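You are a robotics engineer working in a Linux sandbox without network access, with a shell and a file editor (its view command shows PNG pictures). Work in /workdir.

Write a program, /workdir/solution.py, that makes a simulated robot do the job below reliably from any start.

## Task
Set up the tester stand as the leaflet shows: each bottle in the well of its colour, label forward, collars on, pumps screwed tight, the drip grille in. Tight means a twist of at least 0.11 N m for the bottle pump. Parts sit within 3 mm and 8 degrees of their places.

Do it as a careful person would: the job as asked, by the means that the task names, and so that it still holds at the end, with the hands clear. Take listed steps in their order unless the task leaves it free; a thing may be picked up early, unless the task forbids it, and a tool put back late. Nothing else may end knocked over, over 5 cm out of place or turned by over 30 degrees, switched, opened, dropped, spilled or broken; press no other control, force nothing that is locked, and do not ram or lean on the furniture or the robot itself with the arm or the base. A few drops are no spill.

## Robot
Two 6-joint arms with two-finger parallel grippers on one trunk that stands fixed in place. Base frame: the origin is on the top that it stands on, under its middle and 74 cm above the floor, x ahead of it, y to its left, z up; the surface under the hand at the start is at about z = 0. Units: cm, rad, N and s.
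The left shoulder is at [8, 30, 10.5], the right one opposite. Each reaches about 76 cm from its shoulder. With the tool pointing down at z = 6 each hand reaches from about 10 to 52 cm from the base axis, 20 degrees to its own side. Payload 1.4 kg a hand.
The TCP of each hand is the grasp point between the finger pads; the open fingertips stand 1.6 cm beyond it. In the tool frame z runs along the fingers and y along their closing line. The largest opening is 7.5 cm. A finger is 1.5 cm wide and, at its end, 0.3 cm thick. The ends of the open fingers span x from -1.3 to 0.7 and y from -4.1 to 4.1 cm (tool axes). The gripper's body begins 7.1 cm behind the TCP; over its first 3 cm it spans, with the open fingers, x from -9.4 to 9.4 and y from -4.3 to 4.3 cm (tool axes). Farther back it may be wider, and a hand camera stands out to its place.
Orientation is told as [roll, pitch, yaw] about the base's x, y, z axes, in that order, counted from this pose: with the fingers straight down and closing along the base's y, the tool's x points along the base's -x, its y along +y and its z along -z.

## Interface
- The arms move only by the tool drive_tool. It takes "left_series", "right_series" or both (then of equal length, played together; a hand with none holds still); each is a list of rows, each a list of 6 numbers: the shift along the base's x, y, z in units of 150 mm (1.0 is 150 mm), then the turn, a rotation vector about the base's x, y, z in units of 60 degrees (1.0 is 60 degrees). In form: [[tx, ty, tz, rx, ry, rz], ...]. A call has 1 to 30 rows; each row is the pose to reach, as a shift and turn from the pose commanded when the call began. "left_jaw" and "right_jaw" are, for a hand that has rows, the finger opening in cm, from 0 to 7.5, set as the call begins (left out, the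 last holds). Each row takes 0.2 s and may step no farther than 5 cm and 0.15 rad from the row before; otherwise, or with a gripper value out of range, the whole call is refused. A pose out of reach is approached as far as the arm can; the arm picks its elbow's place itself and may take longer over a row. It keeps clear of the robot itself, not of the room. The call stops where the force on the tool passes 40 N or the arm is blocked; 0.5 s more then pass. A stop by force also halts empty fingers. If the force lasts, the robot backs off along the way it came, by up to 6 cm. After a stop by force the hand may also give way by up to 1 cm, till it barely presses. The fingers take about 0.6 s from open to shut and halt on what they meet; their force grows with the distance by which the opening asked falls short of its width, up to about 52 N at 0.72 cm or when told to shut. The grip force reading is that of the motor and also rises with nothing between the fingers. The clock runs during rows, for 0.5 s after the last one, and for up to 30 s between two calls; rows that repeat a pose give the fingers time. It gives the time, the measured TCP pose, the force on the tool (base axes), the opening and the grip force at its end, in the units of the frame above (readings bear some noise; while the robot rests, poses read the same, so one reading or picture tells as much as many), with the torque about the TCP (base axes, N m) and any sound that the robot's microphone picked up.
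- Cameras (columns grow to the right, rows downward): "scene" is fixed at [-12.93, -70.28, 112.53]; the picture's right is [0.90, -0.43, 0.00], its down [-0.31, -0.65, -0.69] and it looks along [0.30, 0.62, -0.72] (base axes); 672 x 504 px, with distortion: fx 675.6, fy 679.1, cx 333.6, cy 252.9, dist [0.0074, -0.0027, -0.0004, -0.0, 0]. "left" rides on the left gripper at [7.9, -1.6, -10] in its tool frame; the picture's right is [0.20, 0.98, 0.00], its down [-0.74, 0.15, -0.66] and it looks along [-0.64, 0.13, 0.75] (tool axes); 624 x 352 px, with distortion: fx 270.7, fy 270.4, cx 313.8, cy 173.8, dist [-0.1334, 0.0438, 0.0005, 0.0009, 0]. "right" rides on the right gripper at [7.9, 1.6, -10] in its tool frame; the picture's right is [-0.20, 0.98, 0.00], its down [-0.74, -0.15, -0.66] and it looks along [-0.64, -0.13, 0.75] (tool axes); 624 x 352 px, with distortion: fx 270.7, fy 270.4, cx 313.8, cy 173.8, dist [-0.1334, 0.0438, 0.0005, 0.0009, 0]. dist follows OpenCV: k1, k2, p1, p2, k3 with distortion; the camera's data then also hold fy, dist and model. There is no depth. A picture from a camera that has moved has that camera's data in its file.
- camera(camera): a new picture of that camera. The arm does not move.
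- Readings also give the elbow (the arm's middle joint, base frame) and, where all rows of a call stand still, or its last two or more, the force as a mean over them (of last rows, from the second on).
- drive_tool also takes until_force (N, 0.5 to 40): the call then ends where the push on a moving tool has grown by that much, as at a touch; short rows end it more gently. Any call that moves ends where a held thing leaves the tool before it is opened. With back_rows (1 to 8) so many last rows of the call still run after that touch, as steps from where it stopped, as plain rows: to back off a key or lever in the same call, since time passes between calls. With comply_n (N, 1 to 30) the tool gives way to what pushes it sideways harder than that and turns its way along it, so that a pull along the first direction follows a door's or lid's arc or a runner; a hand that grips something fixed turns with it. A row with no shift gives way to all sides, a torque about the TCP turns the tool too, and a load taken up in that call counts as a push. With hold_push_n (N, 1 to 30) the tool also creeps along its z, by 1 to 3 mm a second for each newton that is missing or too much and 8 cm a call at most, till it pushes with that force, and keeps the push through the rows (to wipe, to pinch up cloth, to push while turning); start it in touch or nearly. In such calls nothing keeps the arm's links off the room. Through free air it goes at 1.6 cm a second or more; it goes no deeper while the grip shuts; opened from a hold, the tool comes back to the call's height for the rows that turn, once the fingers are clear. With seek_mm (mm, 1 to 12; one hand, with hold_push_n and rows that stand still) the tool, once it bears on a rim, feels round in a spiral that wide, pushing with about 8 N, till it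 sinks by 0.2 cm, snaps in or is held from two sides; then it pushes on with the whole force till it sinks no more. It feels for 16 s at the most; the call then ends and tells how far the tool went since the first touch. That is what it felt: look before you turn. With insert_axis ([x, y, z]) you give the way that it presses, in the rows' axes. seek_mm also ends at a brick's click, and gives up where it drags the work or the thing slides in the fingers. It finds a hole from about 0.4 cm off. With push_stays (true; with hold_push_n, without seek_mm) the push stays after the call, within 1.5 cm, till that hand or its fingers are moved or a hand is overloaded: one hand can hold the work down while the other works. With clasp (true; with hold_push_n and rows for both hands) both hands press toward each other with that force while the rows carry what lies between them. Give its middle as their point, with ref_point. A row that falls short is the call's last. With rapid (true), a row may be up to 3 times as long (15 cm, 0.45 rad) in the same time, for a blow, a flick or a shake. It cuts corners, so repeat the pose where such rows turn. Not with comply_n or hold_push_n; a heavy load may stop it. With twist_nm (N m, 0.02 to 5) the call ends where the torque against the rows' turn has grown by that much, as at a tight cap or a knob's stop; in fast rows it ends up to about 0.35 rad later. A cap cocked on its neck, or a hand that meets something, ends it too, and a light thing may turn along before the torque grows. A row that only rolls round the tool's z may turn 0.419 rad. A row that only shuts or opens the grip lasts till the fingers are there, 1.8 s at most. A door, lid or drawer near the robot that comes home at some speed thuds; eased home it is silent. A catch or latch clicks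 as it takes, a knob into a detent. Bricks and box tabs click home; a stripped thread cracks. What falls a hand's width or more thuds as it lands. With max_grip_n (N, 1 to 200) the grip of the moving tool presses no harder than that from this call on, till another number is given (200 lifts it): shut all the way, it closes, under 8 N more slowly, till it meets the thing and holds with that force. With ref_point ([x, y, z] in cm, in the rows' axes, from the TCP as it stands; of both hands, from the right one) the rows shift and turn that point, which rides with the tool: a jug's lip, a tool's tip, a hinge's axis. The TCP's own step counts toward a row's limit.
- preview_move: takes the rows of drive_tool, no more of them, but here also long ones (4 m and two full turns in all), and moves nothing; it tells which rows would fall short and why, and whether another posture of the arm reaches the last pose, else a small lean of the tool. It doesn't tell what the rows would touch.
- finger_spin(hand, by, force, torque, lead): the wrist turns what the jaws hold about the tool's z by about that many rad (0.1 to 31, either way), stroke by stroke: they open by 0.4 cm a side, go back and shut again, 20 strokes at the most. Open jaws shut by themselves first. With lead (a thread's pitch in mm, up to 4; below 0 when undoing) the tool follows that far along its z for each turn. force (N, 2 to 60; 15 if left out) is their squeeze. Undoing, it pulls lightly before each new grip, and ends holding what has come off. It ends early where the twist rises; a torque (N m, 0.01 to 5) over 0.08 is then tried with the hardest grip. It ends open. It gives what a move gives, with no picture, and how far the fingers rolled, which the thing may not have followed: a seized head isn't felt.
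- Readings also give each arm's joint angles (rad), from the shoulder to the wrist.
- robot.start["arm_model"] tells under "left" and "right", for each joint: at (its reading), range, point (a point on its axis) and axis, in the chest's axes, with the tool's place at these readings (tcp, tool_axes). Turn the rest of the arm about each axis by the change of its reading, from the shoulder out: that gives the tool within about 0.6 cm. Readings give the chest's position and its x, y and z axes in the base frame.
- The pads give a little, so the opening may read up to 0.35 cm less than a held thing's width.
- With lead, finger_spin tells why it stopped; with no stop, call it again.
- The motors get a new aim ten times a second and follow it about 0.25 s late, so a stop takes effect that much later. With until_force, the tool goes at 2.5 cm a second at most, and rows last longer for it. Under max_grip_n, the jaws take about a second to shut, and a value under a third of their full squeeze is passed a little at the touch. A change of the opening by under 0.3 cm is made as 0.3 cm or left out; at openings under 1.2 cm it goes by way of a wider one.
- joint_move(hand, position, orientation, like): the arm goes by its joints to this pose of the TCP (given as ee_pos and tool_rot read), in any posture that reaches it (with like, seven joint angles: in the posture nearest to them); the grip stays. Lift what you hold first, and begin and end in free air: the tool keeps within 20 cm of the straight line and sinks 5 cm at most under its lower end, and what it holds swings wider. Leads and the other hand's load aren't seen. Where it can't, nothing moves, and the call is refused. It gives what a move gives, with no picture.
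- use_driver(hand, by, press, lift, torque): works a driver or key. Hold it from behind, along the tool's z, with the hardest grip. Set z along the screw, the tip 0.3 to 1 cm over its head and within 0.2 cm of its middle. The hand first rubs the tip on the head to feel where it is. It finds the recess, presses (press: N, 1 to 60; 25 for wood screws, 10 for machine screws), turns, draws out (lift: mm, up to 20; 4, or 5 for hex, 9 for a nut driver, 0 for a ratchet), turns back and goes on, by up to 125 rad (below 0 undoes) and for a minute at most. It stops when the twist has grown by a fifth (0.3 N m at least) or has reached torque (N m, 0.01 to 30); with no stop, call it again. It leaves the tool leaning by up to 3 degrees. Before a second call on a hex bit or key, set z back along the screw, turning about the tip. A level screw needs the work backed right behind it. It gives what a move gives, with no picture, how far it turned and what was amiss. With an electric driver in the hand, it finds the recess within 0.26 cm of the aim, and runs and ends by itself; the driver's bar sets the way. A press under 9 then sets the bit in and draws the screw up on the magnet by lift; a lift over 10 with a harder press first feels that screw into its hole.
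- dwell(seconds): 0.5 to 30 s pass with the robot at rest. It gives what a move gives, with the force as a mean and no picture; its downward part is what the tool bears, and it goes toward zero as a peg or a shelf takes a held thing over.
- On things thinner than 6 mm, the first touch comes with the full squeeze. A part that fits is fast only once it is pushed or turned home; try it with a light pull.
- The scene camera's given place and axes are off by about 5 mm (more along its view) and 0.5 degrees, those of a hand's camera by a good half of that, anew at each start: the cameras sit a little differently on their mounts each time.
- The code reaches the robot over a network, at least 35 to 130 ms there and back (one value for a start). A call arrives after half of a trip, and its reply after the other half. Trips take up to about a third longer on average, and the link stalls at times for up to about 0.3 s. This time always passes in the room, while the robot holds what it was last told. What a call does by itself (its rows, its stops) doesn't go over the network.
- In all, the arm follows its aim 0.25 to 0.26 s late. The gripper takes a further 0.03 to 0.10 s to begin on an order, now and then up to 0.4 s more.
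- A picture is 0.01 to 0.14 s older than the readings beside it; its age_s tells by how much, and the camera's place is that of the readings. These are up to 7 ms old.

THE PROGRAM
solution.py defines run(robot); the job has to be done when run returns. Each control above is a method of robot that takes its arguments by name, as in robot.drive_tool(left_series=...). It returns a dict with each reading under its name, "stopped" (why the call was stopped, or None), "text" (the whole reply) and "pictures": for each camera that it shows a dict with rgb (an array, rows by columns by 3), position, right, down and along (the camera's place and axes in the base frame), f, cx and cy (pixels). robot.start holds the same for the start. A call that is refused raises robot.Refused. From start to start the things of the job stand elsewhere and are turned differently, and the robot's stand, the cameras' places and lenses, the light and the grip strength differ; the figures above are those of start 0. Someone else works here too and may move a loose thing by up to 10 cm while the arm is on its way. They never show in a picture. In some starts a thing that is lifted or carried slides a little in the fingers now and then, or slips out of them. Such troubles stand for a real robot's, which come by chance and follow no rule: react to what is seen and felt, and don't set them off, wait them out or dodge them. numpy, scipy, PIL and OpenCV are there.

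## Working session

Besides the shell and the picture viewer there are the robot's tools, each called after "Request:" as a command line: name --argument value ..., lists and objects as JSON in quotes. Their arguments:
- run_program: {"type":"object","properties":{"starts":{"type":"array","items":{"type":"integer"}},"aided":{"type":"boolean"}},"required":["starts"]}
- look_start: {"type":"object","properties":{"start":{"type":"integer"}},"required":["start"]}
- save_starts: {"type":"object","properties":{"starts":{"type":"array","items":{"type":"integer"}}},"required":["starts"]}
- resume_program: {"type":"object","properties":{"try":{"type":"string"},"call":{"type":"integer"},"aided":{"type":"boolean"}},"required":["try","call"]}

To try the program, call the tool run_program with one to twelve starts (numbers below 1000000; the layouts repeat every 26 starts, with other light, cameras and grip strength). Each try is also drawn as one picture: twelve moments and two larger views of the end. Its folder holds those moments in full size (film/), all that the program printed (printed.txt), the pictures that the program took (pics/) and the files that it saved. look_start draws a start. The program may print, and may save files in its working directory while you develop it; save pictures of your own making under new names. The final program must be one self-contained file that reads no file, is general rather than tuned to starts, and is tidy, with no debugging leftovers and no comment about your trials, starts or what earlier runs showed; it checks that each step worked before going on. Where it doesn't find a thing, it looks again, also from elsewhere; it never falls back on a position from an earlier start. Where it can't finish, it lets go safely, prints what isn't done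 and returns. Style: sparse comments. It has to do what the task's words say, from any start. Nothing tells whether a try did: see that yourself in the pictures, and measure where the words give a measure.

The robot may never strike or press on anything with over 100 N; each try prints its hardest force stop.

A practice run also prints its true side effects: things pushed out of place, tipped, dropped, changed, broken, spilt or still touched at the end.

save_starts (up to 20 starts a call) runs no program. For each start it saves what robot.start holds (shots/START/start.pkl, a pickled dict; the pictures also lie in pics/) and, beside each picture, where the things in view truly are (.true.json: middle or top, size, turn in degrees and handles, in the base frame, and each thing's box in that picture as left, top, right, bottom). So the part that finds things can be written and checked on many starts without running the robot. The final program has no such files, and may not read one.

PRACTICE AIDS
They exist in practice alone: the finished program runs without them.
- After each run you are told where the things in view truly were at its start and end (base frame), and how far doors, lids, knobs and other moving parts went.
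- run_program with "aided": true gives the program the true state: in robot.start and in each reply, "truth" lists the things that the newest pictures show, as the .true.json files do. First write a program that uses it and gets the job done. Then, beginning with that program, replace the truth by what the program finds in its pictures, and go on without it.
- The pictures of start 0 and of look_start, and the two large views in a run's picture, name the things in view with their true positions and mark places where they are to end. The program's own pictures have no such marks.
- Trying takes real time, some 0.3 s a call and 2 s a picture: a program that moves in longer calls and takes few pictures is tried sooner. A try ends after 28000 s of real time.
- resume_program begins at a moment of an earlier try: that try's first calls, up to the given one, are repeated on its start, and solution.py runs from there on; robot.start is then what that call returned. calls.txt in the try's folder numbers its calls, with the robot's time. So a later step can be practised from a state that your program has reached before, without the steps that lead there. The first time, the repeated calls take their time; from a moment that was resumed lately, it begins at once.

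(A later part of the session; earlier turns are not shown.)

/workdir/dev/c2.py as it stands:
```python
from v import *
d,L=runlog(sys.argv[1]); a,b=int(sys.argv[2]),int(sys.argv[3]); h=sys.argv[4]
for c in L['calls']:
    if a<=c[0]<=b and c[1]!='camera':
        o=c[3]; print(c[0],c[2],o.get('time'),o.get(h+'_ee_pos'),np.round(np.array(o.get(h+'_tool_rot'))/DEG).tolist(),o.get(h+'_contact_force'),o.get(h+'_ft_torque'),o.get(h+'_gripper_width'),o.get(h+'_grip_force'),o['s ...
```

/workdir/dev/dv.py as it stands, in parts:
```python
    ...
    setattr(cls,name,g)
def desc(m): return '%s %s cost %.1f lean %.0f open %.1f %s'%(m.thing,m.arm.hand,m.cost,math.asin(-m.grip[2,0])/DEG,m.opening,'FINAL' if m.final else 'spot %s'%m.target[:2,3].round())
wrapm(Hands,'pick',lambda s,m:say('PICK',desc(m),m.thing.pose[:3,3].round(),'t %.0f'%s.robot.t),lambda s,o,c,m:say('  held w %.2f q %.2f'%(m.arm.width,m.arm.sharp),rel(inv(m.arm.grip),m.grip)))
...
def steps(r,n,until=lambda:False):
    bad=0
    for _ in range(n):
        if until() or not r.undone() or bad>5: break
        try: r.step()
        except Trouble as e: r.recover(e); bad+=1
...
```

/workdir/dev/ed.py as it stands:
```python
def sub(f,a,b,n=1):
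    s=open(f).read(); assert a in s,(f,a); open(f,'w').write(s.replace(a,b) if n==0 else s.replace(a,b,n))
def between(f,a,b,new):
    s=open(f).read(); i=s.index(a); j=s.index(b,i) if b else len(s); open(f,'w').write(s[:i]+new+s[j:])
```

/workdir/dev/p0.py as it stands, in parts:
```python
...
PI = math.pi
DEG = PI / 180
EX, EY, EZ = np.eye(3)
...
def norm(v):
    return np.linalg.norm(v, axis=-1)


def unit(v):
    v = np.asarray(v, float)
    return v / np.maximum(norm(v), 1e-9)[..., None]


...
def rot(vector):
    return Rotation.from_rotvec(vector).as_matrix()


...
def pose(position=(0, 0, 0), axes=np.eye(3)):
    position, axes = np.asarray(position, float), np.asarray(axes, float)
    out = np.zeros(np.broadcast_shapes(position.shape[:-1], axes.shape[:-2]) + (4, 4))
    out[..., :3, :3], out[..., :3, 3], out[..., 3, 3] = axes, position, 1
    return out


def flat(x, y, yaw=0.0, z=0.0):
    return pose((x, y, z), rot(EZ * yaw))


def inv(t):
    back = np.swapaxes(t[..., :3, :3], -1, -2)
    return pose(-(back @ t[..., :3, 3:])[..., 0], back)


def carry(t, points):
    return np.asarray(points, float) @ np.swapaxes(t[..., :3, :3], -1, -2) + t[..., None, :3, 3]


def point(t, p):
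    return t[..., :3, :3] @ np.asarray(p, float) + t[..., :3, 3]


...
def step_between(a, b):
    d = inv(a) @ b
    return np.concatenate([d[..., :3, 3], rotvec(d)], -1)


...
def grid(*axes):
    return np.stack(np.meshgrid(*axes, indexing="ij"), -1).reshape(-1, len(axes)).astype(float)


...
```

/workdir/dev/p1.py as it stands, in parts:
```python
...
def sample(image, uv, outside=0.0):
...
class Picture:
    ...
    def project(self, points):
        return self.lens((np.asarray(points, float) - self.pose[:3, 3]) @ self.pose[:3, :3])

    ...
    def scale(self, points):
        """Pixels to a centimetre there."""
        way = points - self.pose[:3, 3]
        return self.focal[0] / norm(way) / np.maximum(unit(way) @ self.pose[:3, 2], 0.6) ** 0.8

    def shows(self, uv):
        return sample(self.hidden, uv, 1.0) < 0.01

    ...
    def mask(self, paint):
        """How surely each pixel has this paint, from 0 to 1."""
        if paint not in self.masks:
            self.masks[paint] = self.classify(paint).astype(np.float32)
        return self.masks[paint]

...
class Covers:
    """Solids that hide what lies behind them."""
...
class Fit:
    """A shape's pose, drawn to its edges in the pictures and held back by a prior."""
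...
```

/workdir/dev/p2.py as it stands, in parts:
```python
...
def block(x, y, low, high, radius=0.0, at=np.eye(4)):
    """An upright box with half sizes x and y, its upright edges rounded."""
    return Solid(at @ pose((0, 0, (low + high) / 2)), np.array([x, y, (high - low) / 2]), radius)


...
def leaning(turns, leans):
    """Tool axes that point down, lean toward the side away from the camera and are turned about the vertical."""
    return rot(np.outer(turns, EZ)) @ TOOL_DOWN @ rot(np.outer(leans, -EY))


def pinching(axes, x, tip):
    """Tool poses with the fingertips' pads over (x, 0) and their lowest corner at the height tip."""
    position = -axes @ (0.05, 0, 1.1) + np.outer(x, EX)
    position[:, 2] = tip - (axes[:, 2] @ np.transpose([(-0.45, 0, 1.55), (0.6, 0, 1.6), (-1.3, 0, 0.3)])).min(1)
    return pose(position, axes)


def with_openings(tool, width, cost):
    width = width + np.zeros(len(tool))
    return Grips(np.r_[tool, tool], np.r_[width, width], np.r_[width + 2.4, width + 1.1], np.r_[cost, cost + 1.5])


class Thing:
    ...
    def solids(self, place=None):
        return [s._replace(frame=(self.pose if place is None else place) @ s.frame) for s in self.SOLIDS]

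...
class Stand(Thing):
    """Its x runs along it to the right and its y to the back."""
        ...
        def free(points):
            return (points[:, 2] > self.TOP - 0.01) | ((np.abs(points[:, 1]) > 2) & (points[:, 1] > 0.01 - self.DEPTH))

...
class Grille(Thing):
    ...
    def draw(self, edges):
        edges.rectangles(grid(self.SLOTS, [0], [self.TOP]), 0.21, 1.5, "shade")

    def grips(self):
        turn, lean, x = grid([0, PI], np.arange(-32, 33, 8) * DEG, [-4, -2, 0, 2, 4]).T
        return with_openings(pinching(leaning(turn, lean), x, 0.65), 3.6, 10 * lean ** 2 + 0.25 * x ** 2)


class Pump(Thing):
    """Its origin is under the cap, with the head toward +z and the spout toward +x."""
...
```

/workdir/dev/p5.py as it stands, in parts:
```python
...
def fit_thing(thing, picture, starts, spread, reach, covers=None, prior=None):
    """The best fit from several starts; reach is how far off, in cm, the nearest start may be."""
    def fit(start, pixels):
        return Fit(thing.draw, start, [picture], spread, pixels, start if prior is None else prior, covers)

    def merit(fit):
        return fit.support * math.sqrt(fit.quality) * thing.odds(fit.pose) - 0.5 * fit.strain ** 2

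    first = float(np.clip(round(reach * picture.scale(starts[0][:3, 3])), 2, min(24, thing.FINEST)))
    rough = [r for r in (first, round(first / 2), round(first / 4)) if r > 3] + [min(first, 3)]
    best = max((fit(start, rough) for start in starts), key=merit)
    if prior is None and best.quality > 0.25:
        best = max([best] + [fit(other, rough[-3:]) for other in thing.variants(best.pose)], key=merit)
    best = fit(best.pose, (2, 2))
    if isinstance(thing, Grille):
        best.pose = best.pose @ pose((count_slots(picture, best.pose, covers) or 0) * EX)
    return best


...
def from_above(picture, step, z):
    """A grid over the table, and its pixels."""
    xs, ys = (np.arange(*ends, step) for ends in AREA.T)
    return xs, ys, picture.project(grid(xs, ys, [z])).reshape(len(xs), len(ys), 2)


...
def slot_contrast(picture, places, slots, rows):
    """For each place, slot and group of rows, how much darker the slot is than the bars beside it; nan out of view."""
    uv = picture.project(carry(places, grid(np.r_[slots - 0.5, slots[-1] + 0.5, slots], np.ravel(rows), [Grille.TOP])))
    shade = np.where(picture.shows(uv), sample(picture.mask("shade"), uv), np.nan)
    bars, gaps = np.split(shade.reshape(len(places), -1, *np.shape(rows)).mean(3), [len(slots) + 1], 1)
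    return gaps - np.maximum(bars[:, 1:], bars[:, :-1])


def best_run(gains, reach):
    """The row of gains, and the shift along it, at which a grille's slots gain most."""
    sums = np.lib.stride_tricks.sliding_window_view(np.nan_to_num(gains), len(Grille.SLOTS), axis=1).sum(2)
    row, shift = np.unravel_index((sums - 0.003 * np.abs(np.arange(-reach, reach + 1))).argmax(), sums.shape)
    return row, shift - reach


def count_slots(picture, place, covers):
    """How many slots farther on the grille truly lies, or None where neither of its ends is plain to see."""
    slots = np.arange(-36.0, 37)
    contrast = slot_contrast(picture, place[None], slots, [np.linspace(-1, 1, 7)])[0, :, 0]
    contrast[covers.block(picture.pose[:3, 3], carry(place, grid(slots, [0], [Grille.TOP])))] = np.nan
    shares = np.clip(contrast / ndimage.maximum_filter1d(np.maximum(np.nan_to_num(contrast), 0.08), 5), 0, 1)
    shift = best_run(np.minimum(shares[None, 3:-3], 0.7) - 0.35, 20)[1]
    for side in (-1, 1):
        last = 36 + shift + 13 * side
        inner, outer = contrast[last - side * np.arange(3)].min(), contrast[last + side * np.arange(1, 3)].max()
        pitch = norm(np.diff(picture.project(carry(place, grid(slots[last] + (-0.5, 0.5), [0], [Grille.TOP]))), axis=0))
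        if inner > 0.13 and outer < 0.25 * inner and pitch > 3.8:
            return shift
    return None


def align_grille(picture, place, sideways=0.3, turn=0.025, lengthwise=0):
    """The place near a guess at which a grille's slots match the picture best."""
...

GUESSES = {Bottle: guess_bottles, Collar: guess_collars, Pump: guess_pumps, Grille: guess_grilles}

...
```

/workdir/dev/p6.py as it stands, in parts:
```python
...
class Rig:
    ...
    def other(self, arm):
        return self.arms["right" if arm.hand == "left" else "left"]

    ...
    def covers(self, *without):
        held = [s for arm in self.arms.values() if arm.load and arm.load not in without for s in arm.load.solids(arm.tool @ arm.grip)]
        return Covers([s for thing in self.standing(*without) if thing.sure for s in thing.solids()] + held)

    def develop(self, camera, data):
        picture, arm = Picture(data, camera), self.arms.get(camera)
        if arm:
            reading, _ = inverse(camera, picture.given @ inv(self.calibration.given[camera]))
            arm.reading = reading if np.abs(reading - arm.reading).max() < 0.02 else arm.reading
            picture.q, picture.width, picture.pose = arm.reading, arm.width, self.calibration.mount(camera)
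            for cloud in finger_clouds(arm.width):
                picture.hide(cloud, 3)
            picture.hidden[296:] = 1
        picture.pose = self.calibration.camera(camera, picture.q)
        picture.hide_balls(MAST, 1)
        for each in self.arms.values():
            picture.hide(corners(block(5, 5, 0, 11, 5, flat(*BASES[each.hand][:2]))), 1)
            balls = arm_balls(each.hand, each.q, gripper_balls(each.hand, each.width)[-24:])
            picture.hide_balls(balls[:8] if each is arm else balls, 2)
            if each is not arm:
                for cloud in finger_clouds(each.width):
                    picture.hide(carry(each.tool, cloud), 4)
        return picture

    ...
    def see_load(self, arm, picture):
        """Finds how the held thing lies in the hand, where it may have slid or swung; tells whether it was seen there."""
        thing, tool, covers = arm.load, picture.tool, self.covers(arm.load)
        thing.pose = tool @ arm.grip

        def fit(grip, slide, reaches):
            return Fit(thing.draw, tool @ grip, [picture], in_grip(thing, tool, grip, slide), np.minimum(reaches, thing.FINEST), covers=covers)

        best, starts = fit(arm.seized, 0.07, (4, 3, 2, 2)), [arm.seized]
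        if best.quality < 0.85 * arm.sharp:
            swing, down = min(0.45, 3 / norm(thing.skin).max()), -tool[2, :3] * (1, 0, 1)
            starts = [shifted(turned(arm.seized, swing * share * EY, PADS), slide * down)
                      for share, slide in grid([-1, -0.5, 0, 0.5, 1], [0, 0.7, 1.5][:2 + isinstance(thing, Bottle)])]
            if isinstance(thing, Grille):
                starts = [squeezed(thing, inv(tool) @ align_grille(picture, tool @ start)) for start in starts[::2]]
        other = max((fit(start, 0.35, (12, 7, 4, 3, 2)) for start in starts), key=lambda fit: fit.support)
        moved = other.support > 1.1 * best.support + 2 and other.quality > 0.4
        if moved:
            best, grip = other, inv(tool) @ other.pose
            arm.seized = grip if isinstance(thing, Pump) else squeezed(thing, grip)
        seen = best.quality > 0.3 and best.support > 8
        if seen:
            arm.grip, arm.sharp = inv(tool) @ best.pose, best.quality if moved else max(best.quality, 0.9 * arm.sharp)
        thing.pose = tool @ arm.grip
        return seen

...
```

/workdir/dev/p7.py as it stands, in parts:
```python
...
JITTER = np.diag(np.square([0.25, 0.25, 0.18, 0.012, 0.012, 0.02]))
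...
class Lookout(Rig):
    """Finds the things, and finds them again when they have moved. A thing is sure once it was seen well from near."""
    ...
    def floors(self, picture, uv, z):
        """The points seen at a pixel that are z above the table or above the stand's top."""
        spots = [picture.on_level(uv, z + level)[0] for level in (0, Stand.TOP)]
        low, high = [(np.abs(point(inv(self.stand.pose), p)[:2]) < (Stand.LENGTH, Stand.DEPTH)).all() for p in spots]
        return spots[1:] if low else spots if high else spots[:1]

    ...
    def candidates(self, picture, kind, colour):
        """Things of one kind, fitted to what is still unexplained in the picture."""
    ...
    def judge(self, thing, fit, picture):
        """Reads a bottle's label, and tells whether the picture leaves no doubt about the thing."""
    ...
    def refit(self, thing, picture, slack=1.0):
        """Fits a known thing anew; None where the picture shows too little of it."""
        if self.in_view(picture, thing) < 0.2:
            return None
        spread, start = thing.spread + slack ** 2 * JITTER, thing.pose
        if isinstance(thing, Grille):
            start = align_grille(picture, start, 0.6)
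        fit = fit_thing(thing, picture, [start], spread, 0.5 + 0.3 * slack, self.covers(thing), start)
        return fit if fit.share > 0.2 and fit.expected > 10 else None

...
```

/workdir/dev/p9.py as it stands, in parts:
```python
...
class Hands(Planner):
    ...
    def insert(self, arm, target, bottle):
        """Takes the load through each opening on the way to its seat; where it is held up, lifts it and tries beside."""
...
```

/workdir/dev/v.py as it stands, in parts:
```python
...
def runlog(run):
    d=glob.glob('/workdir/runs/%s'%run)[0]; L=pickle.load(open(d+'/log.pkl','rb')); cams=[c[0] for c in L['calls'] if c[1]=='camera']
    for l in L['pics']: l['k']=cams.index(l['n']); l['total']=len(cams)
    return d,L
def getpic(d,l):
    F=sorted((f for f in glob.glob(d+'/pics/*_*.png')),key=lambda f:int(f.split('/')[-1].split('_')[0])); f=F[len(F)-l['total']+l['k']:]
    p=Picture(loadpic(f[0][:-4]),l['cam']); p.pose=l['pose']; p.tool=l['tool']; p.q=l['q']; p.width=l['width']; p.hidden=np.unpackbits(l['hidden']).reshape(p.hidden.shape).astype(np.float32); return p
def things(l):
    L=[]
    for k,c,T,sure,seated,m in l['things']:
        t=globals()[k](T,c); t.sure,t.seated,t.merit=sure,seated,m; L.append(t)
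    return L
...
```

```bash
cd /workdir/dev; python c2.py 018_start2 64 91 right | cut -c1-130; python v.py 018_start2 1 64 67 72 88 92 98
```

```text
65 {} 148.5 [29.32, -14.19, 19.31] [-2.0, -17.0, 39.0] [1.4, 0.8, 0.6] [-0.02, 0.01, 0.03] 3.53 49.8  []
66 {} 153.4 [30.62, -27.28, 6.44] [-3.0, -1.0, -96.0] [-1.2, 0.1, -0.1] [-0.02, 0.02, 0.01] 3.53 49.8  []
68 {} 154.6 [30.77, -26.55, 6.19] [-1.0, 1.0, -94.0] [1.0, 0.8, -0.9] [-0.03, -0.01, -0.03] 3.53 49.4  []
70 {} 155.8 [30.74, -26.88, 5.99] [-0.0, -1.0, -95.0] [2.2, -1.1, -1.4] [0.03, 0.02, -0.02] 3.53 49.7  []
71 {} 156.8 [30.67, -26.65, 5.94] [-1.0, 0.0, -95.0] [1.2, -0.4, 0.1] [0.0, 0.01, -0.02] 3.53 49.9  []
72 {} 157.7 [30.61, -26.73, 5.84] [-1.0, -0.0, -94.0] [-0.6, -0.4, -1.7] [0.04, 0.03, -0.04] 3.53 49.5  []
73 {} 158.7 [30.67, -26.68, 5.86] [-1.0, -0.0, -95.0] [0.3, 0.0, -0.3] [-0.01, -0.02, 0.03] 3.53 49.4  []
75 {} 159.8 [30.66, -26.71, 5.85] [-1.0, -0.0, -95.0] [0.1, -0.1, -0.7] [0.04, -0.01, -0.04] 3.53 49.9  []
76 {} 160.8 [30.55, -26.41, 5.78] [-1.0, -0.0, -94.0] [0.3, -0.5, -0.4] [0.03, 0.02, 0.0] 3.53 49.9  []
77 {} 161.8 [30.55, -26.61, 5.79] [-1.0, -0.0, -94.0] [-0.7, 0.8, -1.7] [0.01, -0.01, -0.05] 3.53 49.7  []
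78 {} 162.8 [30.6, -26.47, 5.84] [-1.0, 0.0, -95.0] [1.0, 0.2, -1.0] [-0.01, 0.01, 0.03] 3.53 49.7  []
80 {} 163.9 [30.61, -26.72, 5.74] [-1.0, -1.0, -95.0] [-1.8, 1.3, -1.9] [0.03, -0.01, -0.02] 3.53 49.5  []
81 {} 164.9 [30.62, -26.73, 5.78] [-1.0, -0.0, -95.0] [2.0, 0.7, -0.7] [0.01, 0.0, 0.01] 3.53 49.9  []
82 {} 165.9 [30.64, -26.84, 5.88] [-1.0, -0.0, -95.0] [0.2, 0.4, -1.8] [0.0, -0.02, -0.03] 3.53 49.8  []
83 {} 166.8 [30.61, -26.75, 5.84] [-1.0, -0.0, -95.0] [0.5, 0.2, -0.7] [0.01, -0.02, 0.04] 3.53 49.6  []
85 {} 168.0 [30.62, -26.77, 5.84] [-1.0, -0.0, -95.0] [-1.1, -0.4, -0.8] [0.01, 0.02, -0.05] 3.53 50.2  []
86 {} 169.0 [30.51, -26.67, 5.75] [-1.0, -0.0, -95.0] [-0.1, 0.2, -1.2] [0.0, 0.0, -0.02] 3.53 50.0  []
87 {} 170.0 [30.7, -26.8, 5.87] [-1.0, -0.0, -95.0] [-1.1, 0.0, -1.2] [0.01, 0.0, 0.02] 3.53 49.5  []
88 {} 170.9 [30.61, -26.67, 5.86] [-1.0, -0.0, -95.0] [0.8, -0.5, -0.4] [0.02, 0.0, 0.03] 3.53 49.5  []
89 {} 172.3 [30.56, -26.75, 5.09] [-0.0, -0.0, -95.0] [-1.7, -0.7, 7.0] [-0.19, -0.09, -0.1] 3.53 49.2  []
90 {'max_grip_n': 200, 'right_jaw': 5.93} 173.3 [30.54, -26.77, 4.68] [-1.0, -0.0, -95.0] [-1.3, 0.0, 3.6] [0.0, -0.08, -0.03] 5.9
91 {} 174.7 [30.34, -26.84, 8.54] [-1.0, -0.0, -95.0] [0.7, 0.5, -1.0] [-0.01, -0.02, -0.02] 5.94 0.0  []
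```

View /tmp/a.png

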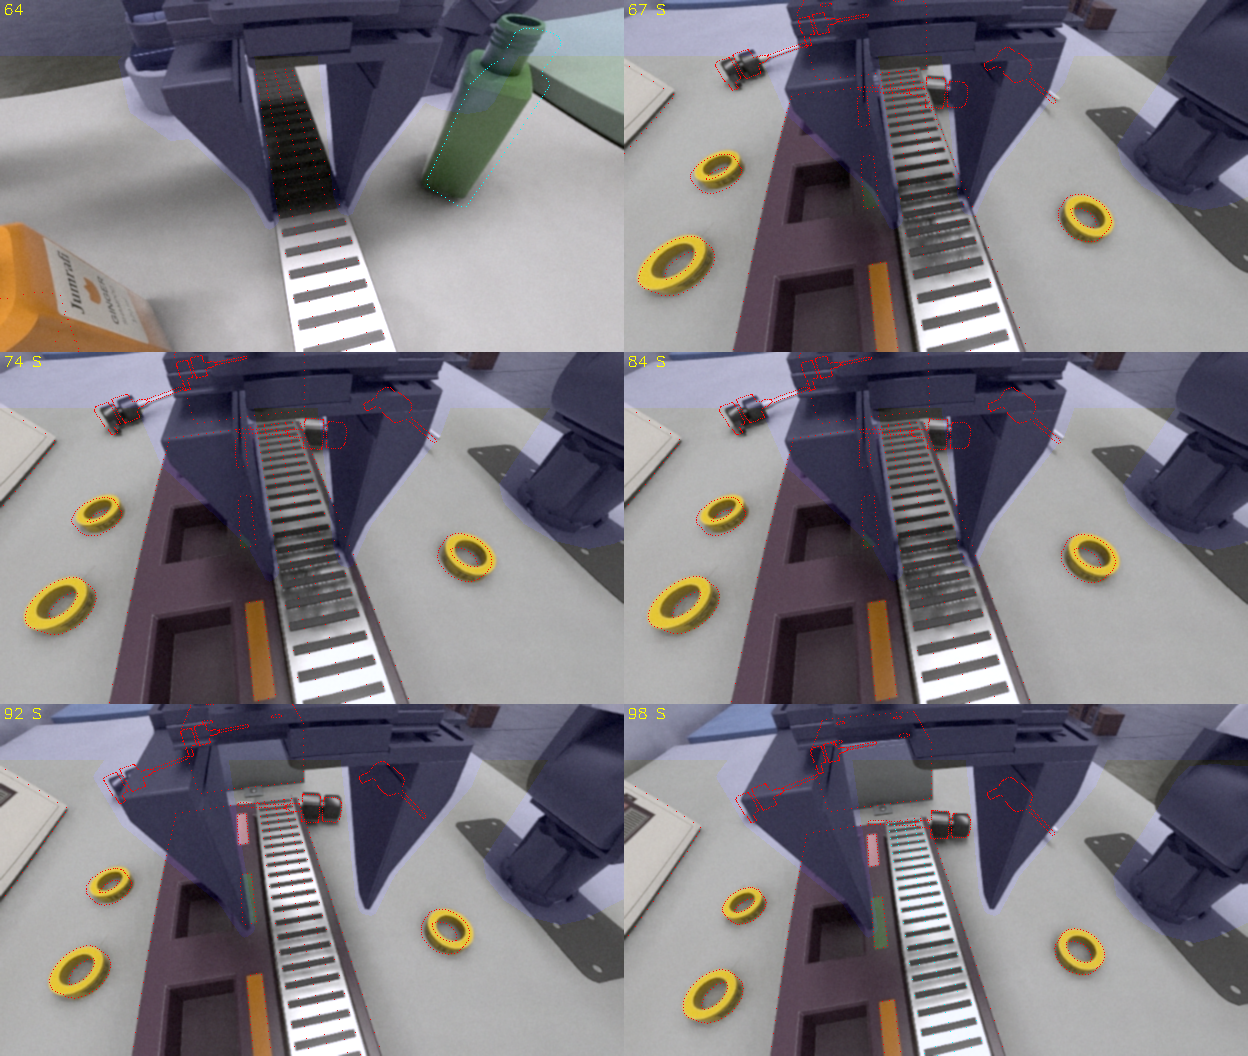

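```bash
cd /workdir/dev; cat > c6.py <<'E'
from v import *
d,L=runlog(sys.argv[1]); a,b=int(sys.argv[2]),int(sys.argv[3])
for l in L['pics']:
    if a<=l['n']<=b and l['cam']!='scene':
        p=getpic(d,l); th=things(l); G=[t for t in th if isinstance(t,Grille)]
        if not G: continue
        g=G[0]; cov=Covers([s for t in th if t.sure and t is not g for s in t.solids()])
        T=[t for t in l['truth'] or [] if 'grille' in t['name']]
        f=Fit(g.draw,g.pose,[p],g.SPREAD,(2,2),covers=cov)
        slots=np.arange(-17.,18); c=slot_contrast(p,f.pose[None],slots,[np.linspace(-1,1,7)])[0,:,0]
        print(l['n'],'sure' if g.sure else '','err',point(inv(g.pose),T[0]['centre']).round(2) if T else '','q %.2f'%f.quality,count_slots(p,f.pose,cov),c[:7].round(2),c[-7:].round(2))
E
python c6.py 018_start2 30 100
```

```text
31 sure err [ 0.28 -0.34  0.53] q 0.96 0 [nan nan nan nan nan nan nan] [ 0.81  0.76  0.71  0.01 -0.05 -0.01 -0.  ]
33 sure err [ 0.18 -0.43  0.49] q 0.67 0 [-0.   -0.   -0.01 -0.88  0.13  0.16  0.2 ] [ 1.07  1.11  1.11 -0.05 -0.06 -0.01 -0.01]
36 sure err [ 0.18 -0.43  0.49] q 0.00 None [nan nan nan nan nan nan nan] [nan nan nan nan nan nan nan]
38 sure err [ 0.18 -0.43  0.49] q 0.00 None [nan nan nan nan nan nan nan] [nan nan nan nan nan nan nan]
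41 sure err [ 0.18 -0.43  0.49] q 0.00 None [nan nan nan nan nan nan nan] [nan nan nan nan nan nan nan]
43 sure err [ 0.19 -0.32  0.43] q 0.96 0 [ nan  nan  nan  nan  nan 1.17 1.11] [ 0.59  0.57  0.53 -0.35 -0.03 -0.   -0.  ]
45 sure err [ 0.19 -0.32  0.43] q 0.00 None [nan nan nan nan nan nan nan] [nan nan nan nan nan nan nan]
47 sure err [ 0.19 -0.32  0.43] q 0.00 None [nan nan nan nan nan nan nan] [nan nan nan nan nan nan nan]
49 sure err [ 0.19 -0.32  0.43] q 0.00 None [nan nan nan nan nan nan nan] [nan nan nan nan nan nan nan]
52 sure err [ 0.19 -0.32  0.43] q 0.00 None [nan nan nan nan nan nan nan] [nan nan nan nan nan nan nan]
55 sure err [-0.13 -0.05  0.38] q 0.63 None [-0.02 -0.01 -0.93  0.07  0.08  0.11  0.15] [nan nan nan nan nan nan nan]
57 sure err [-0.55 -0.41  0.21] q 0.55 None [-0.01 -0.02 -0.99  0.06  0.04  0.03  0.08] [nan nan nan nan nan nan nan]
64 sure err [-0.29 -0.17  0.23] q 0.62 5 [  nan   nan -0.13  0.01 -0.01  0.01  0.03] [nan nan nan nan nan nan nan]
67 sure err [-1.5   0.36  0.63] q 0.93 0 [ nan  nan 0.01 0.   0.29 0.46 0.49] [nan nan nan nan nan nan nan]
69 sure err [-1.48  0.34  0.64] q 0.91 0 [  nan   nan -0.02 -0.02  0.24  0.41  0.47] [nan nan nan nan nan nan nan]
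74 sure err [-1.46  0.32  0.61] q 0.91 0 [  nan   nan -0.02 -0.02  0.27  0.46  0.51] [nan nan nan nan nan nan nan]
79 sure err [-1.47  0.3   0.67] q 0.91 0 [  nan   nan -0.03  0.02  0.26  0.44  0.48] [nan nan nan nan nan nan nan]
84 sure err [-1.47  0.31  0.6 ] q 0.92 0 [  nan   nan -0.03 -0.02  0.28  0.46  0.5 ] [nan nan nan nan nan nan nan]
92 sure err [-0.43  0.25  0.65] q 0.97 0 [-0.11 -0.11 -0.1  -0.03  0.62  0.67  0.76] [nan nan nan nan nan nan nan]
96 sure err [-0.44  0.25  0.65] q 0.00 None [nan nan nan nan nan nan nan] [nan nan nan nan nan nan nan]
98  err [-0.43  0.24  0.65] q 0.97 0 [ 0.12 -0.57 -0.05 -0.    0.72  0.78  0.84] [nan nan nan nan nan nan nan]
```

```bash
cd /workdir/dev; cat > c7.py <<'E'
from v import *
d,L=runlog(sys.argv[1])
for l in L['pics']:
    if l['n'] in map(int,sys.argv[2:]):
        p=getpic(d,l); th=things(l); g=[t for t in th if isinstance(t,Grille)][0]; cov=Covers([s for t in th if t.sure and t is not g for s in t.solids()])
        g.spread=np.diag(np.square(g.SPREAD))/8
        s=align_grille(p,g.pose,.6); print(l['n'],step_between(g.pose,s).round(2))
        f=fit_thing(g,p,[s],g.spread+JITTER,.8,cov,s); print('  ',step_between(g.pose,f.pose).round(2),f.quality,f.strain,f.share)
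E
python c7.py 018_start2 55 57 98; python v.py 018_start2 1 55 57 115 120 
```

```text
55 [-0.25 -0.11 -0.6  -0.    0.03 -0.01]
   [-0.06  0.01 -0.12  0.    0.01  0.  ] 0.6317557335355363 3.076567683041459 0.7037037037037037
57 [-0.23  0.2  -0.45  0.    0.02  0.01]
   [ 4.95  0.02 -0.13  0.    0.01  0.  ] 0.5443946469358736 2.227593307510038 0.7407407407407407
98 [-0.48  0.09 -0.89 -0.    0.06  0.01]
   [-0.12  0.02 -0.19  0.    0.01  0.  ] 0.9451100043916746 5.022315693263954 0.7380952380952381
```

View /tmp/a.png

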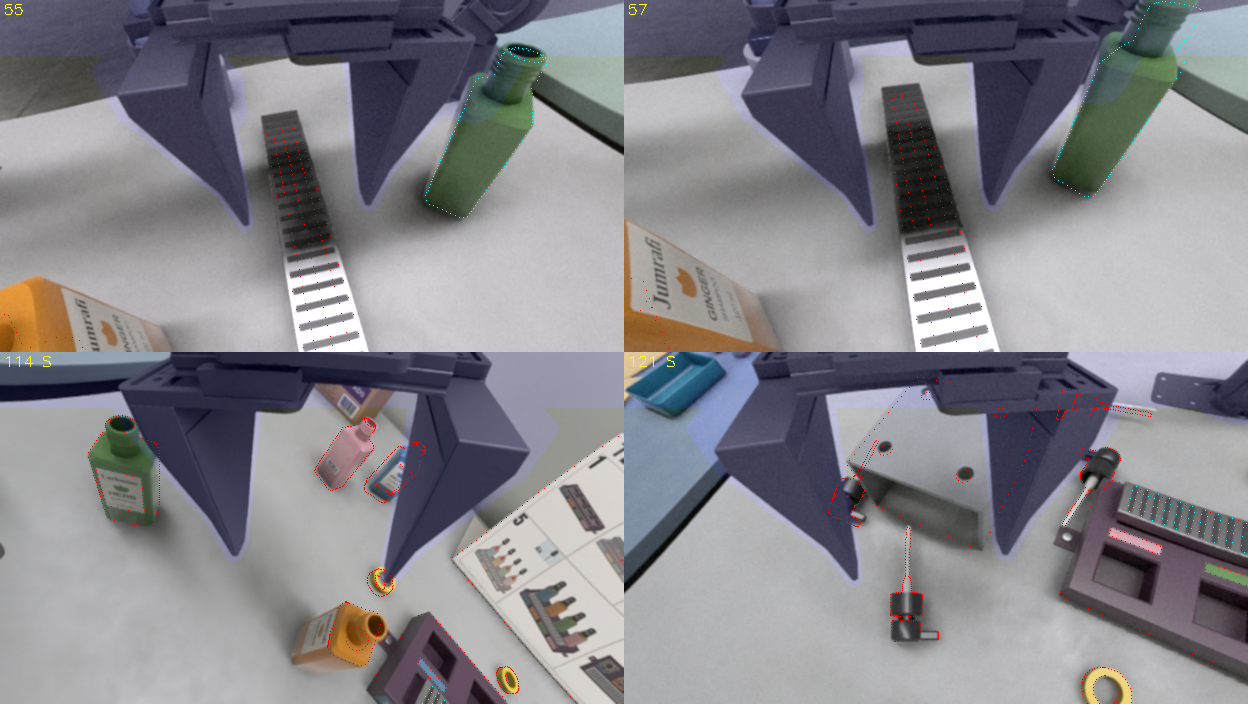

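```bash
cd /workdir/dev; cat > /tmp/e.py <<'E'
import sys; sys.path.insert(0,'/workdir/dev')
from ed import *
between('p5.py','def count_slots','GUESSES =','''def strip_contrast(picture, place, slots):
    """For each slot, how much the bars on both sides of it differ in tone from the ground beside the grille."""
    bars = np.r_[slots - 0.5, slots[-1] + 0.5]
    uv = picture.project(carry(place, grid(bars, np.r_[-3.4:-2.7:0.3, -0.8:0.9:0.8, 2.8:3.5:0.3], [Grille.TOP])))
    tones = np.where(picture.shows(uv)[:, None], np.log(sample(picture.rgb, uv) + 0.05), np.nan).reshape(len(bars), 3, 3, 3).mean(2)
    apart = np.fmin(norm(tones[:, 1] - tones[:, 0]), norm(tones[:, 1] - tones[:, 2]))
    return np.minimum(apart[1:], apart[:-1])


def count_slots(picture, place, covers):
    """How many slots farther on the grille truly lies, or None where neither of its ends is plain to see."""
    slots, eye = np.arange(-36.0, 37), point(inv(place), picture.pose[:3, 3])
    contrast, apart = slot_contrast(picture, place[None], slots, [np.linspace(-1, 1, 7)])[0, :, 0], strip_contrast(picture, place, slots)
    covered = covers.block(picture.pose[:3, 3], carry(place, grid(slots, [0], [Grille.TOP])))
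    contrast[covered] = apart[covered] = np.nan
    shares = np.clip(contrast / ndimage.maximum_filter1d(np.maximum(np.nan_to_num(contrast), 0.08), 5), 0, 1)
    beyond = (slots * (slots - eye[0]) > 0) * np.nan_to_num(apart)
    shares = np.maximum(shares, np.where(np.abs(slots) < 17, beyond / np.maximum(ndimage.maximum_filter1d(beyond, 5), 0.7), 0))
    shift = best_run(np.minimum(shares[None, 3:-3], 0.7) - 0.35, 20)[1]
    for side in (-1, 1):
        last = 36 + shift + 13 * side
        inner, outer = last - side * np.arange(3), last + side * np.arange(1, 3)
        pitch = norm(np.diff(picture.project(carry(place, grid(slots[last] + (-0.5, 0.5), [0], [Grille.TOP]))), axis=0))
        striped = contrast[inner].min() > 0.13 and contrast[outer].max() < 0.25 * contrast[inner].min() and not beyond[outer].min() > 0.5
        toned = beyond[inner].min() > 0.4 and apart[outer].max() < 0.4 * beyond[inner].min() and contrast[outer].max() < 0.08
        if (striped and pitch > 3.8) or (toned and pitch > 2.8):
            return shift
    return None


def align_grille(picture, place, sideways=0.3, turn=0.025, lengthwise=0, depth=1.2):
    """The place near a guess at which a grille's slots match the picture best."""
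    phases, slots = np.arange(-0.4, 0.5, 0.2), np.arange(-13.0 - lengthwise, 14 + lengthwise)

    def best(steps, rows):
        places = place @ pose(steps[:, :3] + Grille.TOP * EZ, rot(steps[:, 3:])) @ pose(-Grille.TOP * EZ)
        gains = np.sqrt(np.clip(slot_contrast(picture, places, slots, rows), 0, 0.5)).mean(2) - 0.2
        k, shift = best_run(gains - 0.004 * norm(steps * (1, 1, 1, 15, 15, 15))[:, None], lengthwise)
        return places[k] @ pose(shift * EX)

    def in_plane(side, angle):
        return grid(phases, np.arange(-side, side + 0.01, 0.15 + 0.15 * (side > 0.5)), [0], [0], [0], np.linspace(-angle, angle, 7))

    place = best(in_plane(sideways, turn), [[-1.3], [0], [1.3]])
    toward = unit(point(inv(place), picture.pose[:3, 3]) * (0, 1, 1) - Grille.TOP * EZ)
    along, nearer, pitch = grid(phases, np.arange(-depth, depth + 0.01, 0.15), np.arange(-0.047 * depth, 0.05 * depth, 0.007)).T
    place = best(np.c_[np.outer(along, EX) + np.outer(nearer, toward), np.outer(pitch, np.cross(EX, toward))], [[-0.5, 0.5]])
    return best(in_plane(0.3, 0.025), [[-1.3], [0], [1.3]])


def guess_grilles(picture, free, colour, floors):
    """Stretches that are striped at the pitch of a grille's slots, each as a grille that lies level and as one that may not."""
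    offsets, turns = grid(*[np.arange(-11.5, 12) / 4] * 2), np.arange(36) * PI / 36
    waves = (np.exp(2j * PI * offsets @ [np.cos(turns), np.sin(turns)]) * (norm(offsets) < 3)[:, None]).astype(np.complex64)
    found = []
    for level in (0.0, Stand.TOP - 0.3):
        xs, ys, uv = from_above(picture, 0.25, level + Grille.TOP)
        shade, valid = sample(picture.mask("shade"), uv), sample(free.astype(np.float32), uv) > 0.99
        ripple = np.clip(shade - cv2.GaussianBlur(shade, (0, 0), 2), -0.12, 0.12) * cv2.erode(valid.astype(np.uint8), np.ones((5, 5)))
        windows = np.lib.stride_tricks.sliding_window_view(ripple, (24, 24))[::6, ::6]
        i, j = np.nonzero(valid[12::6, 12::6][:windows.shape[0], :windows.shape[1]])
        strength = np.abs(windows[i, j].reshape(-1, 576) @ waves)
        found += [(strength[k].max(), flat(xs[6 * i[k] + 12], ys[6 * j[k] + 12], turns[strength[k].argmax()], level))
                  for k in (np.argsort(-strength.max(1))[:30] if len(i) else ()) if strength[k].max() > 2.5]
    taken = []
    for _, place in sorted(found, key=lambda item: -item[0]):
        middle = point(place, Grille.TOP * EZ)
        fitting = any(abs(spot[2] - middle[2]) < 1 for spot in floors(picture, picture.project(middle), Grille.TOP))
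        if fitting and len(taken) < 3 and all(norm(middle - other) > 14 or middle[2] != other[2] for other in taken):
            taken.append(middle)
            place = align_grille(picture, place, 1.8, 0.1, 15)
            yield [place], Grille.SPREAD
            if len(taken) == 1 and picture.scale(middle) > 7:
                yield [align_grille(picture, place, 0.6, 0.05, 4, 3.3)], (0.4, 0.4, 0.6, 0.15, 0.15, 0.05)


''')
sub('p2.py','''"shade")

    def grips(self):
        turn, lean, x = grid([0, PI], np.arange(-32, 33, 8) * DEG, [-4, -2, 0, 2, 4]).T
        return with_openings(pinching(leaning(turn, lean), x, 0.65), 3.6, 10 * lean ** 2 + 0.25 * x ** 2)''','''"shade")

    def odds(self, place):
        return 1.0 if place[2, 2] > 0.9995 else 0.85

    def grips(self):
        turn, lean, x = grid([0, PI], np.arange(-32, 33, 8) * DEG, [-4, -2, 0, 2, 4]).T
        return with_openings(pinching(leaning(turn, lean), x, 0.65), 3.6, 10 * lean ** 2 + 0.2 * (x - 1.5 * np.cos(turn)) ** 2)''')
sub('p7.py','''        spread, start = thing.spread + slack ** 2 * JITTER, thing.pose
        if isinstance(thing, Grille):
            start = align_grille(picture, start, 0.6)
        fit = fit_thing(thing, picture, [start], spread, 0.5 + 0.3 * slack, self.covers(thing), start)
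''','''        starts = [thing.pose] + ([align_grille(picture, thing.pose, 0.6)] if isinstance(thing, Grille) else [])
        fit = fit_thing(thing, picture, starts, thing.spread + slack ** 2 * JITTER, 0.5 + 0.3 * slack, self.covers(thing), thing.pose)
''')
sub('p5.py','''        best.pose = best.pose @ pose((count_slots(picture, best.pose, covers) or 0) * EX)
''','''        shift = count_slots(picture, best.pose, covers) or 0
        best.pose = best.pose @ pose(shift * (prior is None or abs(shift) < 3) * EX)
''')
sub('p6.py','picture.hidden[296:] = 1','picture.hidden[296:] = picture.hidden[282:, 170:450] = 1')
sub('p6.py','''        if seen:
            arm.grip, arm.sharp''','''        if seen and isinstance(thing, Grille):
            shift = pose((count_slots(picture, best.pose, covers) or 0) * EX)
            if abs(shift[0, 3]) < 3:
                best.pose, arm.seized = best.pose @ shift, arm.seized @ shift
        if seen:
            arm.grip, arm.sharp''')
sub('dv.py',"math.asin(-m.grip[2,0])","math.asin(np.clip(-m.grip[2,0],-1,1))")
E
python /tmp/e.py; cat > c8.py <<'E'
from v import *
for run in sys.argv[1:]:
  d,L=runlog(run); R=[]
  for l in L['pics']:
    if l['cam']!='scene':
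        th=things(l); G=[t for t in th if isinstance(t,Grille) and t.sure]; T=[t for t in l['truth'] or [] if 'grille' in t['name']]
        if not G or not T or l['n']>110: continue
        p=getpic(d,l); p.hidden[282:,170:450]=1; g=G[0]; cov=Covers([s for t in th if t.sure and t is not g for s in t.solids()])
        f=Fit(g.draw,g.pose,[p],g.SPREAD,(2,2),covers=cov)
        if f.quality>.4:
            c=[count_slots(p,f.pose@pose(k*EX),cov) for k in (-1,0,1)]
            R.append('%d%s %.1f:%s'%(l['n'],'h' if l['grip'] else '',point(inv(g.pose),T[0]['centre'])[0],','.join('-' if x is None else str(x+k) for x,k in zip(c,(-1,0,1)))))
  print(run,' | '.join(R))
E
python c8.py 018_start{1,2,4,6,8,9}
```

```text
018_start1 8 0.1:0,0,0 | 10 -0.0:-,-,- | 18 0.2:0,0,0 | 20 0.2:0,0,0 | 23 0.2:0,0,0 | 25 0.2:0,0,0 | 28 0.1:0,0,0 | 37 -0.0:0,0,0 | 39 -0.2:0,0,0 | 43h -0.3:0,0,0 | 45h -0.2:0,0,0 | 47h -0.2:0,0,0 | 52h -0.2:0,0,0 | 56 -0.2:0,0,0 | 74 -0.1:-,-,- | 84h -0.1:-,-,- | 86h -0.1:-,-,- | 90h -0.1:-,-,- | 96 -0.1:-,-,- | 108h -0.1:0,0,0 | 110h -0.1:0,0,0
018_start2 31 0.3:0,0,0 | 33 0.2:0,0,0 | 43 0.2:0,0,0 | 55 -0.1:-1,-1,-1 | 57 -0.5:-1,-1,-1 | 64h -0.3:5,5,5 | 67h -1.5:-,-,- | 69h -1.5:-,-,- | 74h -1.5:-,-,- | 79h -1.5:-13,-13,-13 | 84h -1.5:-,-,- | 92 -0.4:0,0,0
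018_start4 23 0.1:-,-,- | 26 0.1:0,0,0 | 46 0.3:0,0,0 | 48 0.2:0,0,0 | 52h 0.3:0,0,0 | 54h 0.3:0,0,0 | 56h 0.3:0,0,0 | 61h 0.3:0,0,0 | 66h 0.3:0,0,0 | 71h 0.4:0,0,0 | 79 0.2:0,0,0 | 98h 0.2:-,-,- | 100h 0.2:-,-,- | 104h 0.2:-,-,- | 110 0.2:-,-,-
018_start6 34 1.0:0,0,0 | 36 1.2:0,0,0 | 44 0.7:0,0,0 | 46 0.7:0,0,0 | 52h 0.7:-,-,- | 54h 1.2:-,-,- | 56h 1.2:-,-,- | 59h 1.2:-,-,8 | 64 1.2:0,0,0 | 66 1.2:0,0,0 | 68 1.2:0,0,0 | 72h 1.2:0,0,0 | 74h 1.2:-,-,- | 76h 1.2:-,-,- | 81h 1.2:-,-,- | 84h 1.2:-,-,- | 86h 1.2:-,-,- | 92 1.2:-,-,-
018_start8 28 -0.7:0,0,0 | 40 -1.0:0,0,0 | 42 -0.7:-,-,- | 48 -0.9:0,0,0 | 50 -1.0:0,0,0 | 54h -0.9:-,-,- | 56h -0.4:-,-,- | 58h -0.4:0,0,0 | 63h -0.5:0,0,0 | 68h -0.5:0,0,0 | 73h -0.5:-,-,- | 77 -0.5:0,0,0 | 102 -0.5:-,-,-
018_start9 16 -0.6:0,0,0 | 35 -0.4:0,0,0 | 56 -0.3:0,0,0 | 58 -0.5:0,0,0 | 60 -0.5:0,0,0 | 64h -0.5:-,-,- | 66h -0.4:-,-,- | 68h -0.4:-,-,- | 73h -0.5:-,-,- | 78h -0.4:-,-,- | 82 -0.3:-,-,- | 84 -0.3:-,-,- | 100 -0.3:-,-,-
```

```bash
cd /workdir/dev; cat > c9.py <<'E'
from v import *
def mock(l):
    r=Lookout.__new__(Lookout); th=things(l); r.stand,r.fixtures,r.things=th[0],th[1:4],th[4:]; r.arms={}; return r
if __name__=='__main__':
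  d,L=runlog(sys.argv[1]); a,b=int(sys.argv[2]),int(sys.argv[3])
  for l in L['pics']:
    if a<=l['n']<=b:
        p=getpic(d,l); r=mock(l); r.things=[t for t in r.things if not isinstance(t,Grille)]; T=[t for t in l['truth'] or [] if 'grille' in t['name']]
        t0=time.time(); C=list(r.candidates(p,Grille,None))
        if C: print(l['n'],'%.1fs'%(time.time()-t0),' | '.join('%s t%.0f q%.2f m%.1f %s'%(point(inv(g.pose),T[0]['centre']).round(1),g.tilt/DEG,f.quality,g.merit,'SURE' if r.judge(g,f,p) else '') for g,f in C))
E
python c9.py 018_start2 98 190; python c9.py 018_start8 5 42
```

```text
98 0.4s [-0.4  0.2  0.7] t2 q0.97 m9.7 SURE | [-0.4  0.2  0.7] t2 q0.97 m9.7 SURE | [-0.4  0.2  0.7] t2 q0.97 m9.6 SURE
102 0.3s [-0.4  0.3  0.7] t2 q0.75 m4.9 SURE | [-0.4  0.3  0.8] t2 q0.75 m4.8 SURE | [-0.4  0.3  0.7] t2 q0.74 m4.8 SURE
105 0.2s [-0.5  0.3  0.8] t1 q0.95 m10.8 SURE | [-0.5  0.3  0.8] t1 q0.95 m10.8 SURE
107 0.3s [-3.3  0.3  0.6] t2 q0.86 m7.2 SURE | [-3.3  0.3  0.6] t2 q0.85 m6.0 SURE | [-3.3  0.3  0.6] t2 q0.86 m7.2 SURE
116 0.3s [-0.4  0.2  0.6] t1 q0.76 m2.2 SURE | [-0.9 -0.1  0.1] t2 q0.63 m1.4 SURE | [-0.4  0.3  0.7] t1 q0.76 m2.2 SURE
121 0.3s [4.3 0.5 0.2] t5 q0.61 m2.0  | [0.2 0.4 0.4] t6 q0.82 m2.7  | [0.1 0.5 0.3] t4 q0.73 m2.1 
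125 0.3s [-0.4  0.3  0.9] t1 q0.88 m1.5  | [-0.2  0.2  0.9] t3 q0.90 m1.3 
127 0.3s [-0.5  0.2  1. ] t1 q0.97 m8.0 SURE | [-0.5  0.2  1. ] t1 q0.97 m8.0 SURE | [-0.5  0.2  1. ] t1 q0.97 m8.0 SURE
129 0.2s [0.3 1.3 1.3] t2 q0.30 m0.1 
140 0.3s [-0.2  0.3  0.8] t2 q0.88 m4.3 SURE | [-0.2  0.2  0.7] t4 q0.87 m3.6 SURE | [-0.2  0.3  0.8] t2 q0.88 m4.3 SURE
148 0.3s [-0.4  0.3  0.8] t1 q0.46 m1.6  | [-0.3  0.3  0.8] t1 q0.44 m1.4  | [-0.4  0.3  0.8] t1 q0.46 m1.6 
154 0.3s [-0.2  0.3  0.7] t1 q0.91 m7.4 SURE | [-0.2  0.3  0.7] t1 q0.91 m7.4 SURE | [-0.2  0.3  0.7] t1 q0.91 m7.4 SURE
166 0.3s [-3.   0.4 -0.3] t4 q0.46 m0.3  | [-6.6  0.7 -2.9] t1 q0.39 m0.4  | [-3.5  0.5  0. ] t2 q0.37 m0.2 
170 0.3s [-0.2  0.3  0.8] t1 q0.91 m6.4  | [-0.2  0.4  0.8] t9 q0.93 m5.7  | [-0.2  0.3  0.8] t1 q0.91 m6.4  | [-0.2  0.3  0.8] t2 q0.91 m6.4 
178 0.3s [-6.3  0.3  0.8] t2 q0.96 m7.6  | [-6.2  0.3  0.7] t3 q0.97 m6.6  | [-0.3  0.3  0.8] t2 q0.97 m7.2 
182 0.3s [-0.2  0.3  0.8] t1 q0.91 m6.6 SURE | [-0.2  0.4  0.8] t9 q0.94 m5.9 SURE | [-0.2  0.3  0.8] t1 q0.91 m6.6 SURE
188 0.3s [-1.2  0.4  1. ] t0 q0.90 m4.4  | [-1.2  0.4  1. ] t1 q0.91 m4.5  | [-1.2  0.4  1. ] t0 q0.90 m4.4 
6 0.2s [-6.2 -0.1  1.6] t1 q0.25 m0.1 
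8 0.3s [15.9 28.8 -4.2] t3 q0.32 m0.2 
11 0.2s [-6.9 -0.2  0.8] t1 q0.22 m0.1 
19 0.3s [ 0.6 -0.4  0.3] t4 q0.94 m1.9  | [ 0.4 -0.1  0.5] t4 q0.98 m2.1 
22 0.2s [-0.7 -0.5  0.3] t2 q0.62 m1.9  | [-0.6 -0.4  0.5] t2 q0.63 m1.9 
28 0.3s [-0.7 -0.5  0.6] t2 q0.96 m5.3 SURE | [-0.7 -0.5  0.6] t2 q0.96 m5.4 SURE | [-0.7 -0.5  0.6] t2 q0.96 m5.4 SURE
40 0.2s [-1.  -0.5  0.8] t2 q0.87 m6.4 SURE | [-1.  -0.5  0.8] t3 q0.89 m6.5 SURE
42 0.3s [-1.7 -0.6  0.7] t0 q0.97 m7.3  | [-1.8 -0.6  0.7] t2 q0.97 m6.2 
```

```bash
cd /workdir/dev; grep -v '^[a-z]' ../runs/018_start8/out.txt | grep -v 'hover\|turn \|sink' | awk '/CONFIRM pump True/{c++} c>=0' | sed -n '/PICK pump/,$p' | cut -c1-130 | head -90
```

```text
#359 PICK pump right cost 3.6 lean 82 open 5.4 FINAL [ 17. -14.   1.] t 521
#367   held w 2.99 q 0.72 (0.12 0.05 0.12|-0.8 1.2 -0.2)
#367 PUT pump right cost 0.2 lean 81 open 5.4 FINAL t 536
#371   load True q 0.80 (-0.07 0.38 -0.22|1.9 0.2 2.0)
#400   CONFIRM pump True q 0.87 [ 0.11 -0.    0.12] dz 0.23
#476 PICK pump right cost 10.6 lean -90 open 5.4 spot [ 54. -30.] [ 27. -24.   1.] t 710
#478   doubt pump [ 27. -24.   1.]
#478 TROUBLE the pump is not seen where it was
#482 PICK pump right cost 12.1 lean -78 open 5.4 FINAL [ 27. -25.   1.] t 728
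#494   load False q 0.80 (0.00 0.00 0.00|0.0 0.0 0.0)
#494   held w 2.97 q 0.80 (0.10 0.00 -0.07|0.3 0.4 -0.1)
#494 PUT pump right cost 1.1 lean -78 open 5.4 FINAL t 751
#496   load True q 0.72 (-0.02 0.01 -0.02|-0.5 0.7 -3.5)
#513   CONFIRM pump True q 0.71 [ 0.25 -0.04  0.03] dz 0.10
#576   doubt pump [ 34. -28.   1.]
#576   doubt pump [ 42. -38.   1.]
#595 TROUBLE no pump can be taken
#629 TROUBLE no pump can be taken
#662   doubt pump [ 33. -27.   1.]
#664 TROUBLE no pump can be taken
#683 TROUBLE no pump can be taken
#683 PICK pump right cost 11.8 lean -78 open 5.4 spot [ 51. -31.] [ 43. -37.   1.] t 1145
#687 TROUBLE the pump is not seen where it was
#687 PICK pump right cost 19.9 lean -90 open 4.1 spot [-10. -18.] [ 43. -38.   1.] t 1155
#691 TROUBLE the pump is not seen where it was
#691 PICK pump right cost 22.7 lean -90 open 4.1 spot [ 46. -32.] [ 43. -38.   1.] t 1161
#695 TROUBLE the pump is not seen where it was
#695 PICK pump right cost 25.2 lean -90 open 4.1 spot [  2. -17.] [ 43. -38.   1.] t 1166
#699 TROUBLE the pump is not seen where it was
#699 PICK pump right cost 27.7 lean -90 open 4.1 spot [ 49. -26.] [ 43. -38.   1.] t 1171
#703 TROUBLE the pump is not seen where it was
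#703 PICK pump right cost 27.6 lean -90 open 4.1 spot [-16. -19.] [ 43. -38.   1.] t 1177
#707 TROUBLE the pump is not seen where it was
#707 PICK pump right cost 30.0 lean -90 open 4.1 spot [ 47. -35.] [ 43. -38.   1.] t 1182
#711 TROUBLE the pump is not seen where it was
#711 PICK pump right cost 31.3 lean -90 open 4.1 spot [ 54. -35.] [ 43. -38.   1.] t 1187
#715 TROUBLE the pump is not seen where it was
#715 PICK pump right cost 32.2 lean -90 open 5.4 spot [ -3. -17.] [ 43. -38.   1.] t 1192
#719 TROUBLE the pump is not seen where it was
#719 PICK pump right cost 36.0 lean -90 open 5.4 spot [ 47. -30.] [ 43. -38.   1.] t 1198
#723 TROUBLE the pump is not seen where it was
#723 PICK pump right cost 37.5 lean -90 open 4.1 spot [ 50. -38.] [ 43. -38.   1.] t 1203
#727 TROUBLE the pump is not seen where it was
#727 PICK pump right cost 39.4 lean -90 open 5.4 spot [-10. -18.] [ 43. -38.   1.] t 1208
#731 TROUBLE the pump is not seen where it was
#731 PICK pump right cost 42.4 lean -90 open 4.1 spot [ 51. -21.] [ 43. -38.   1.] t 1214
#735 TROUBLE the pump is not seen where it was
#735 PICK pump right cost 44.7 lean -90 open 5.4 spot [ 47. -36.] [ 43. -38.   1.] t 1219
#739 TROUBLE the pump is not seen where it was
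#739 PICK pump right cost 48.0 lean -90 open 5.4 spot [-10. -17.] [ 43. -38.   1.] t 1225
#743 TROUBLE the pump is not seen where it was
#743 PICK pump right cost 49.1 lean -90 open 5.4 spot [ 57. -26.] [ 43. -38.   1.] t 1230
#747 TROUBLE the pump is not seen where it was
 2394, in work
    self.step()
    ~~~~~~~~~^^
  File "solution.py", line 2363, in step
    self.pick(move)
    ~~~~~~~~~^^^^^^
  File "solution.py", line 2445, in g
    c=pre(self,*a,**k) if pre else None
      ~~~^^^^^^^^^^^^^
  File "solution.py", line 2451, in <lambda>
    wrapm(Hands,'pick',lambda s,m:say('PICK',desc(m),m.thing.pose[:3,3].round(),'t %.0f'%s.robot.t),lambda s,o,c,m:say('  held w %
                                             ~~~~^^^
  File "solution.py", line 2450, in desc
                                                                                            ~~~~~~~~~^^^^^^^^^^^^^^
ValueError: math domain error
```

```bash
cd /workdir/dev; python v.py 018_start8 1 478 580 590 685 687 693
```

```text
(no output)
```

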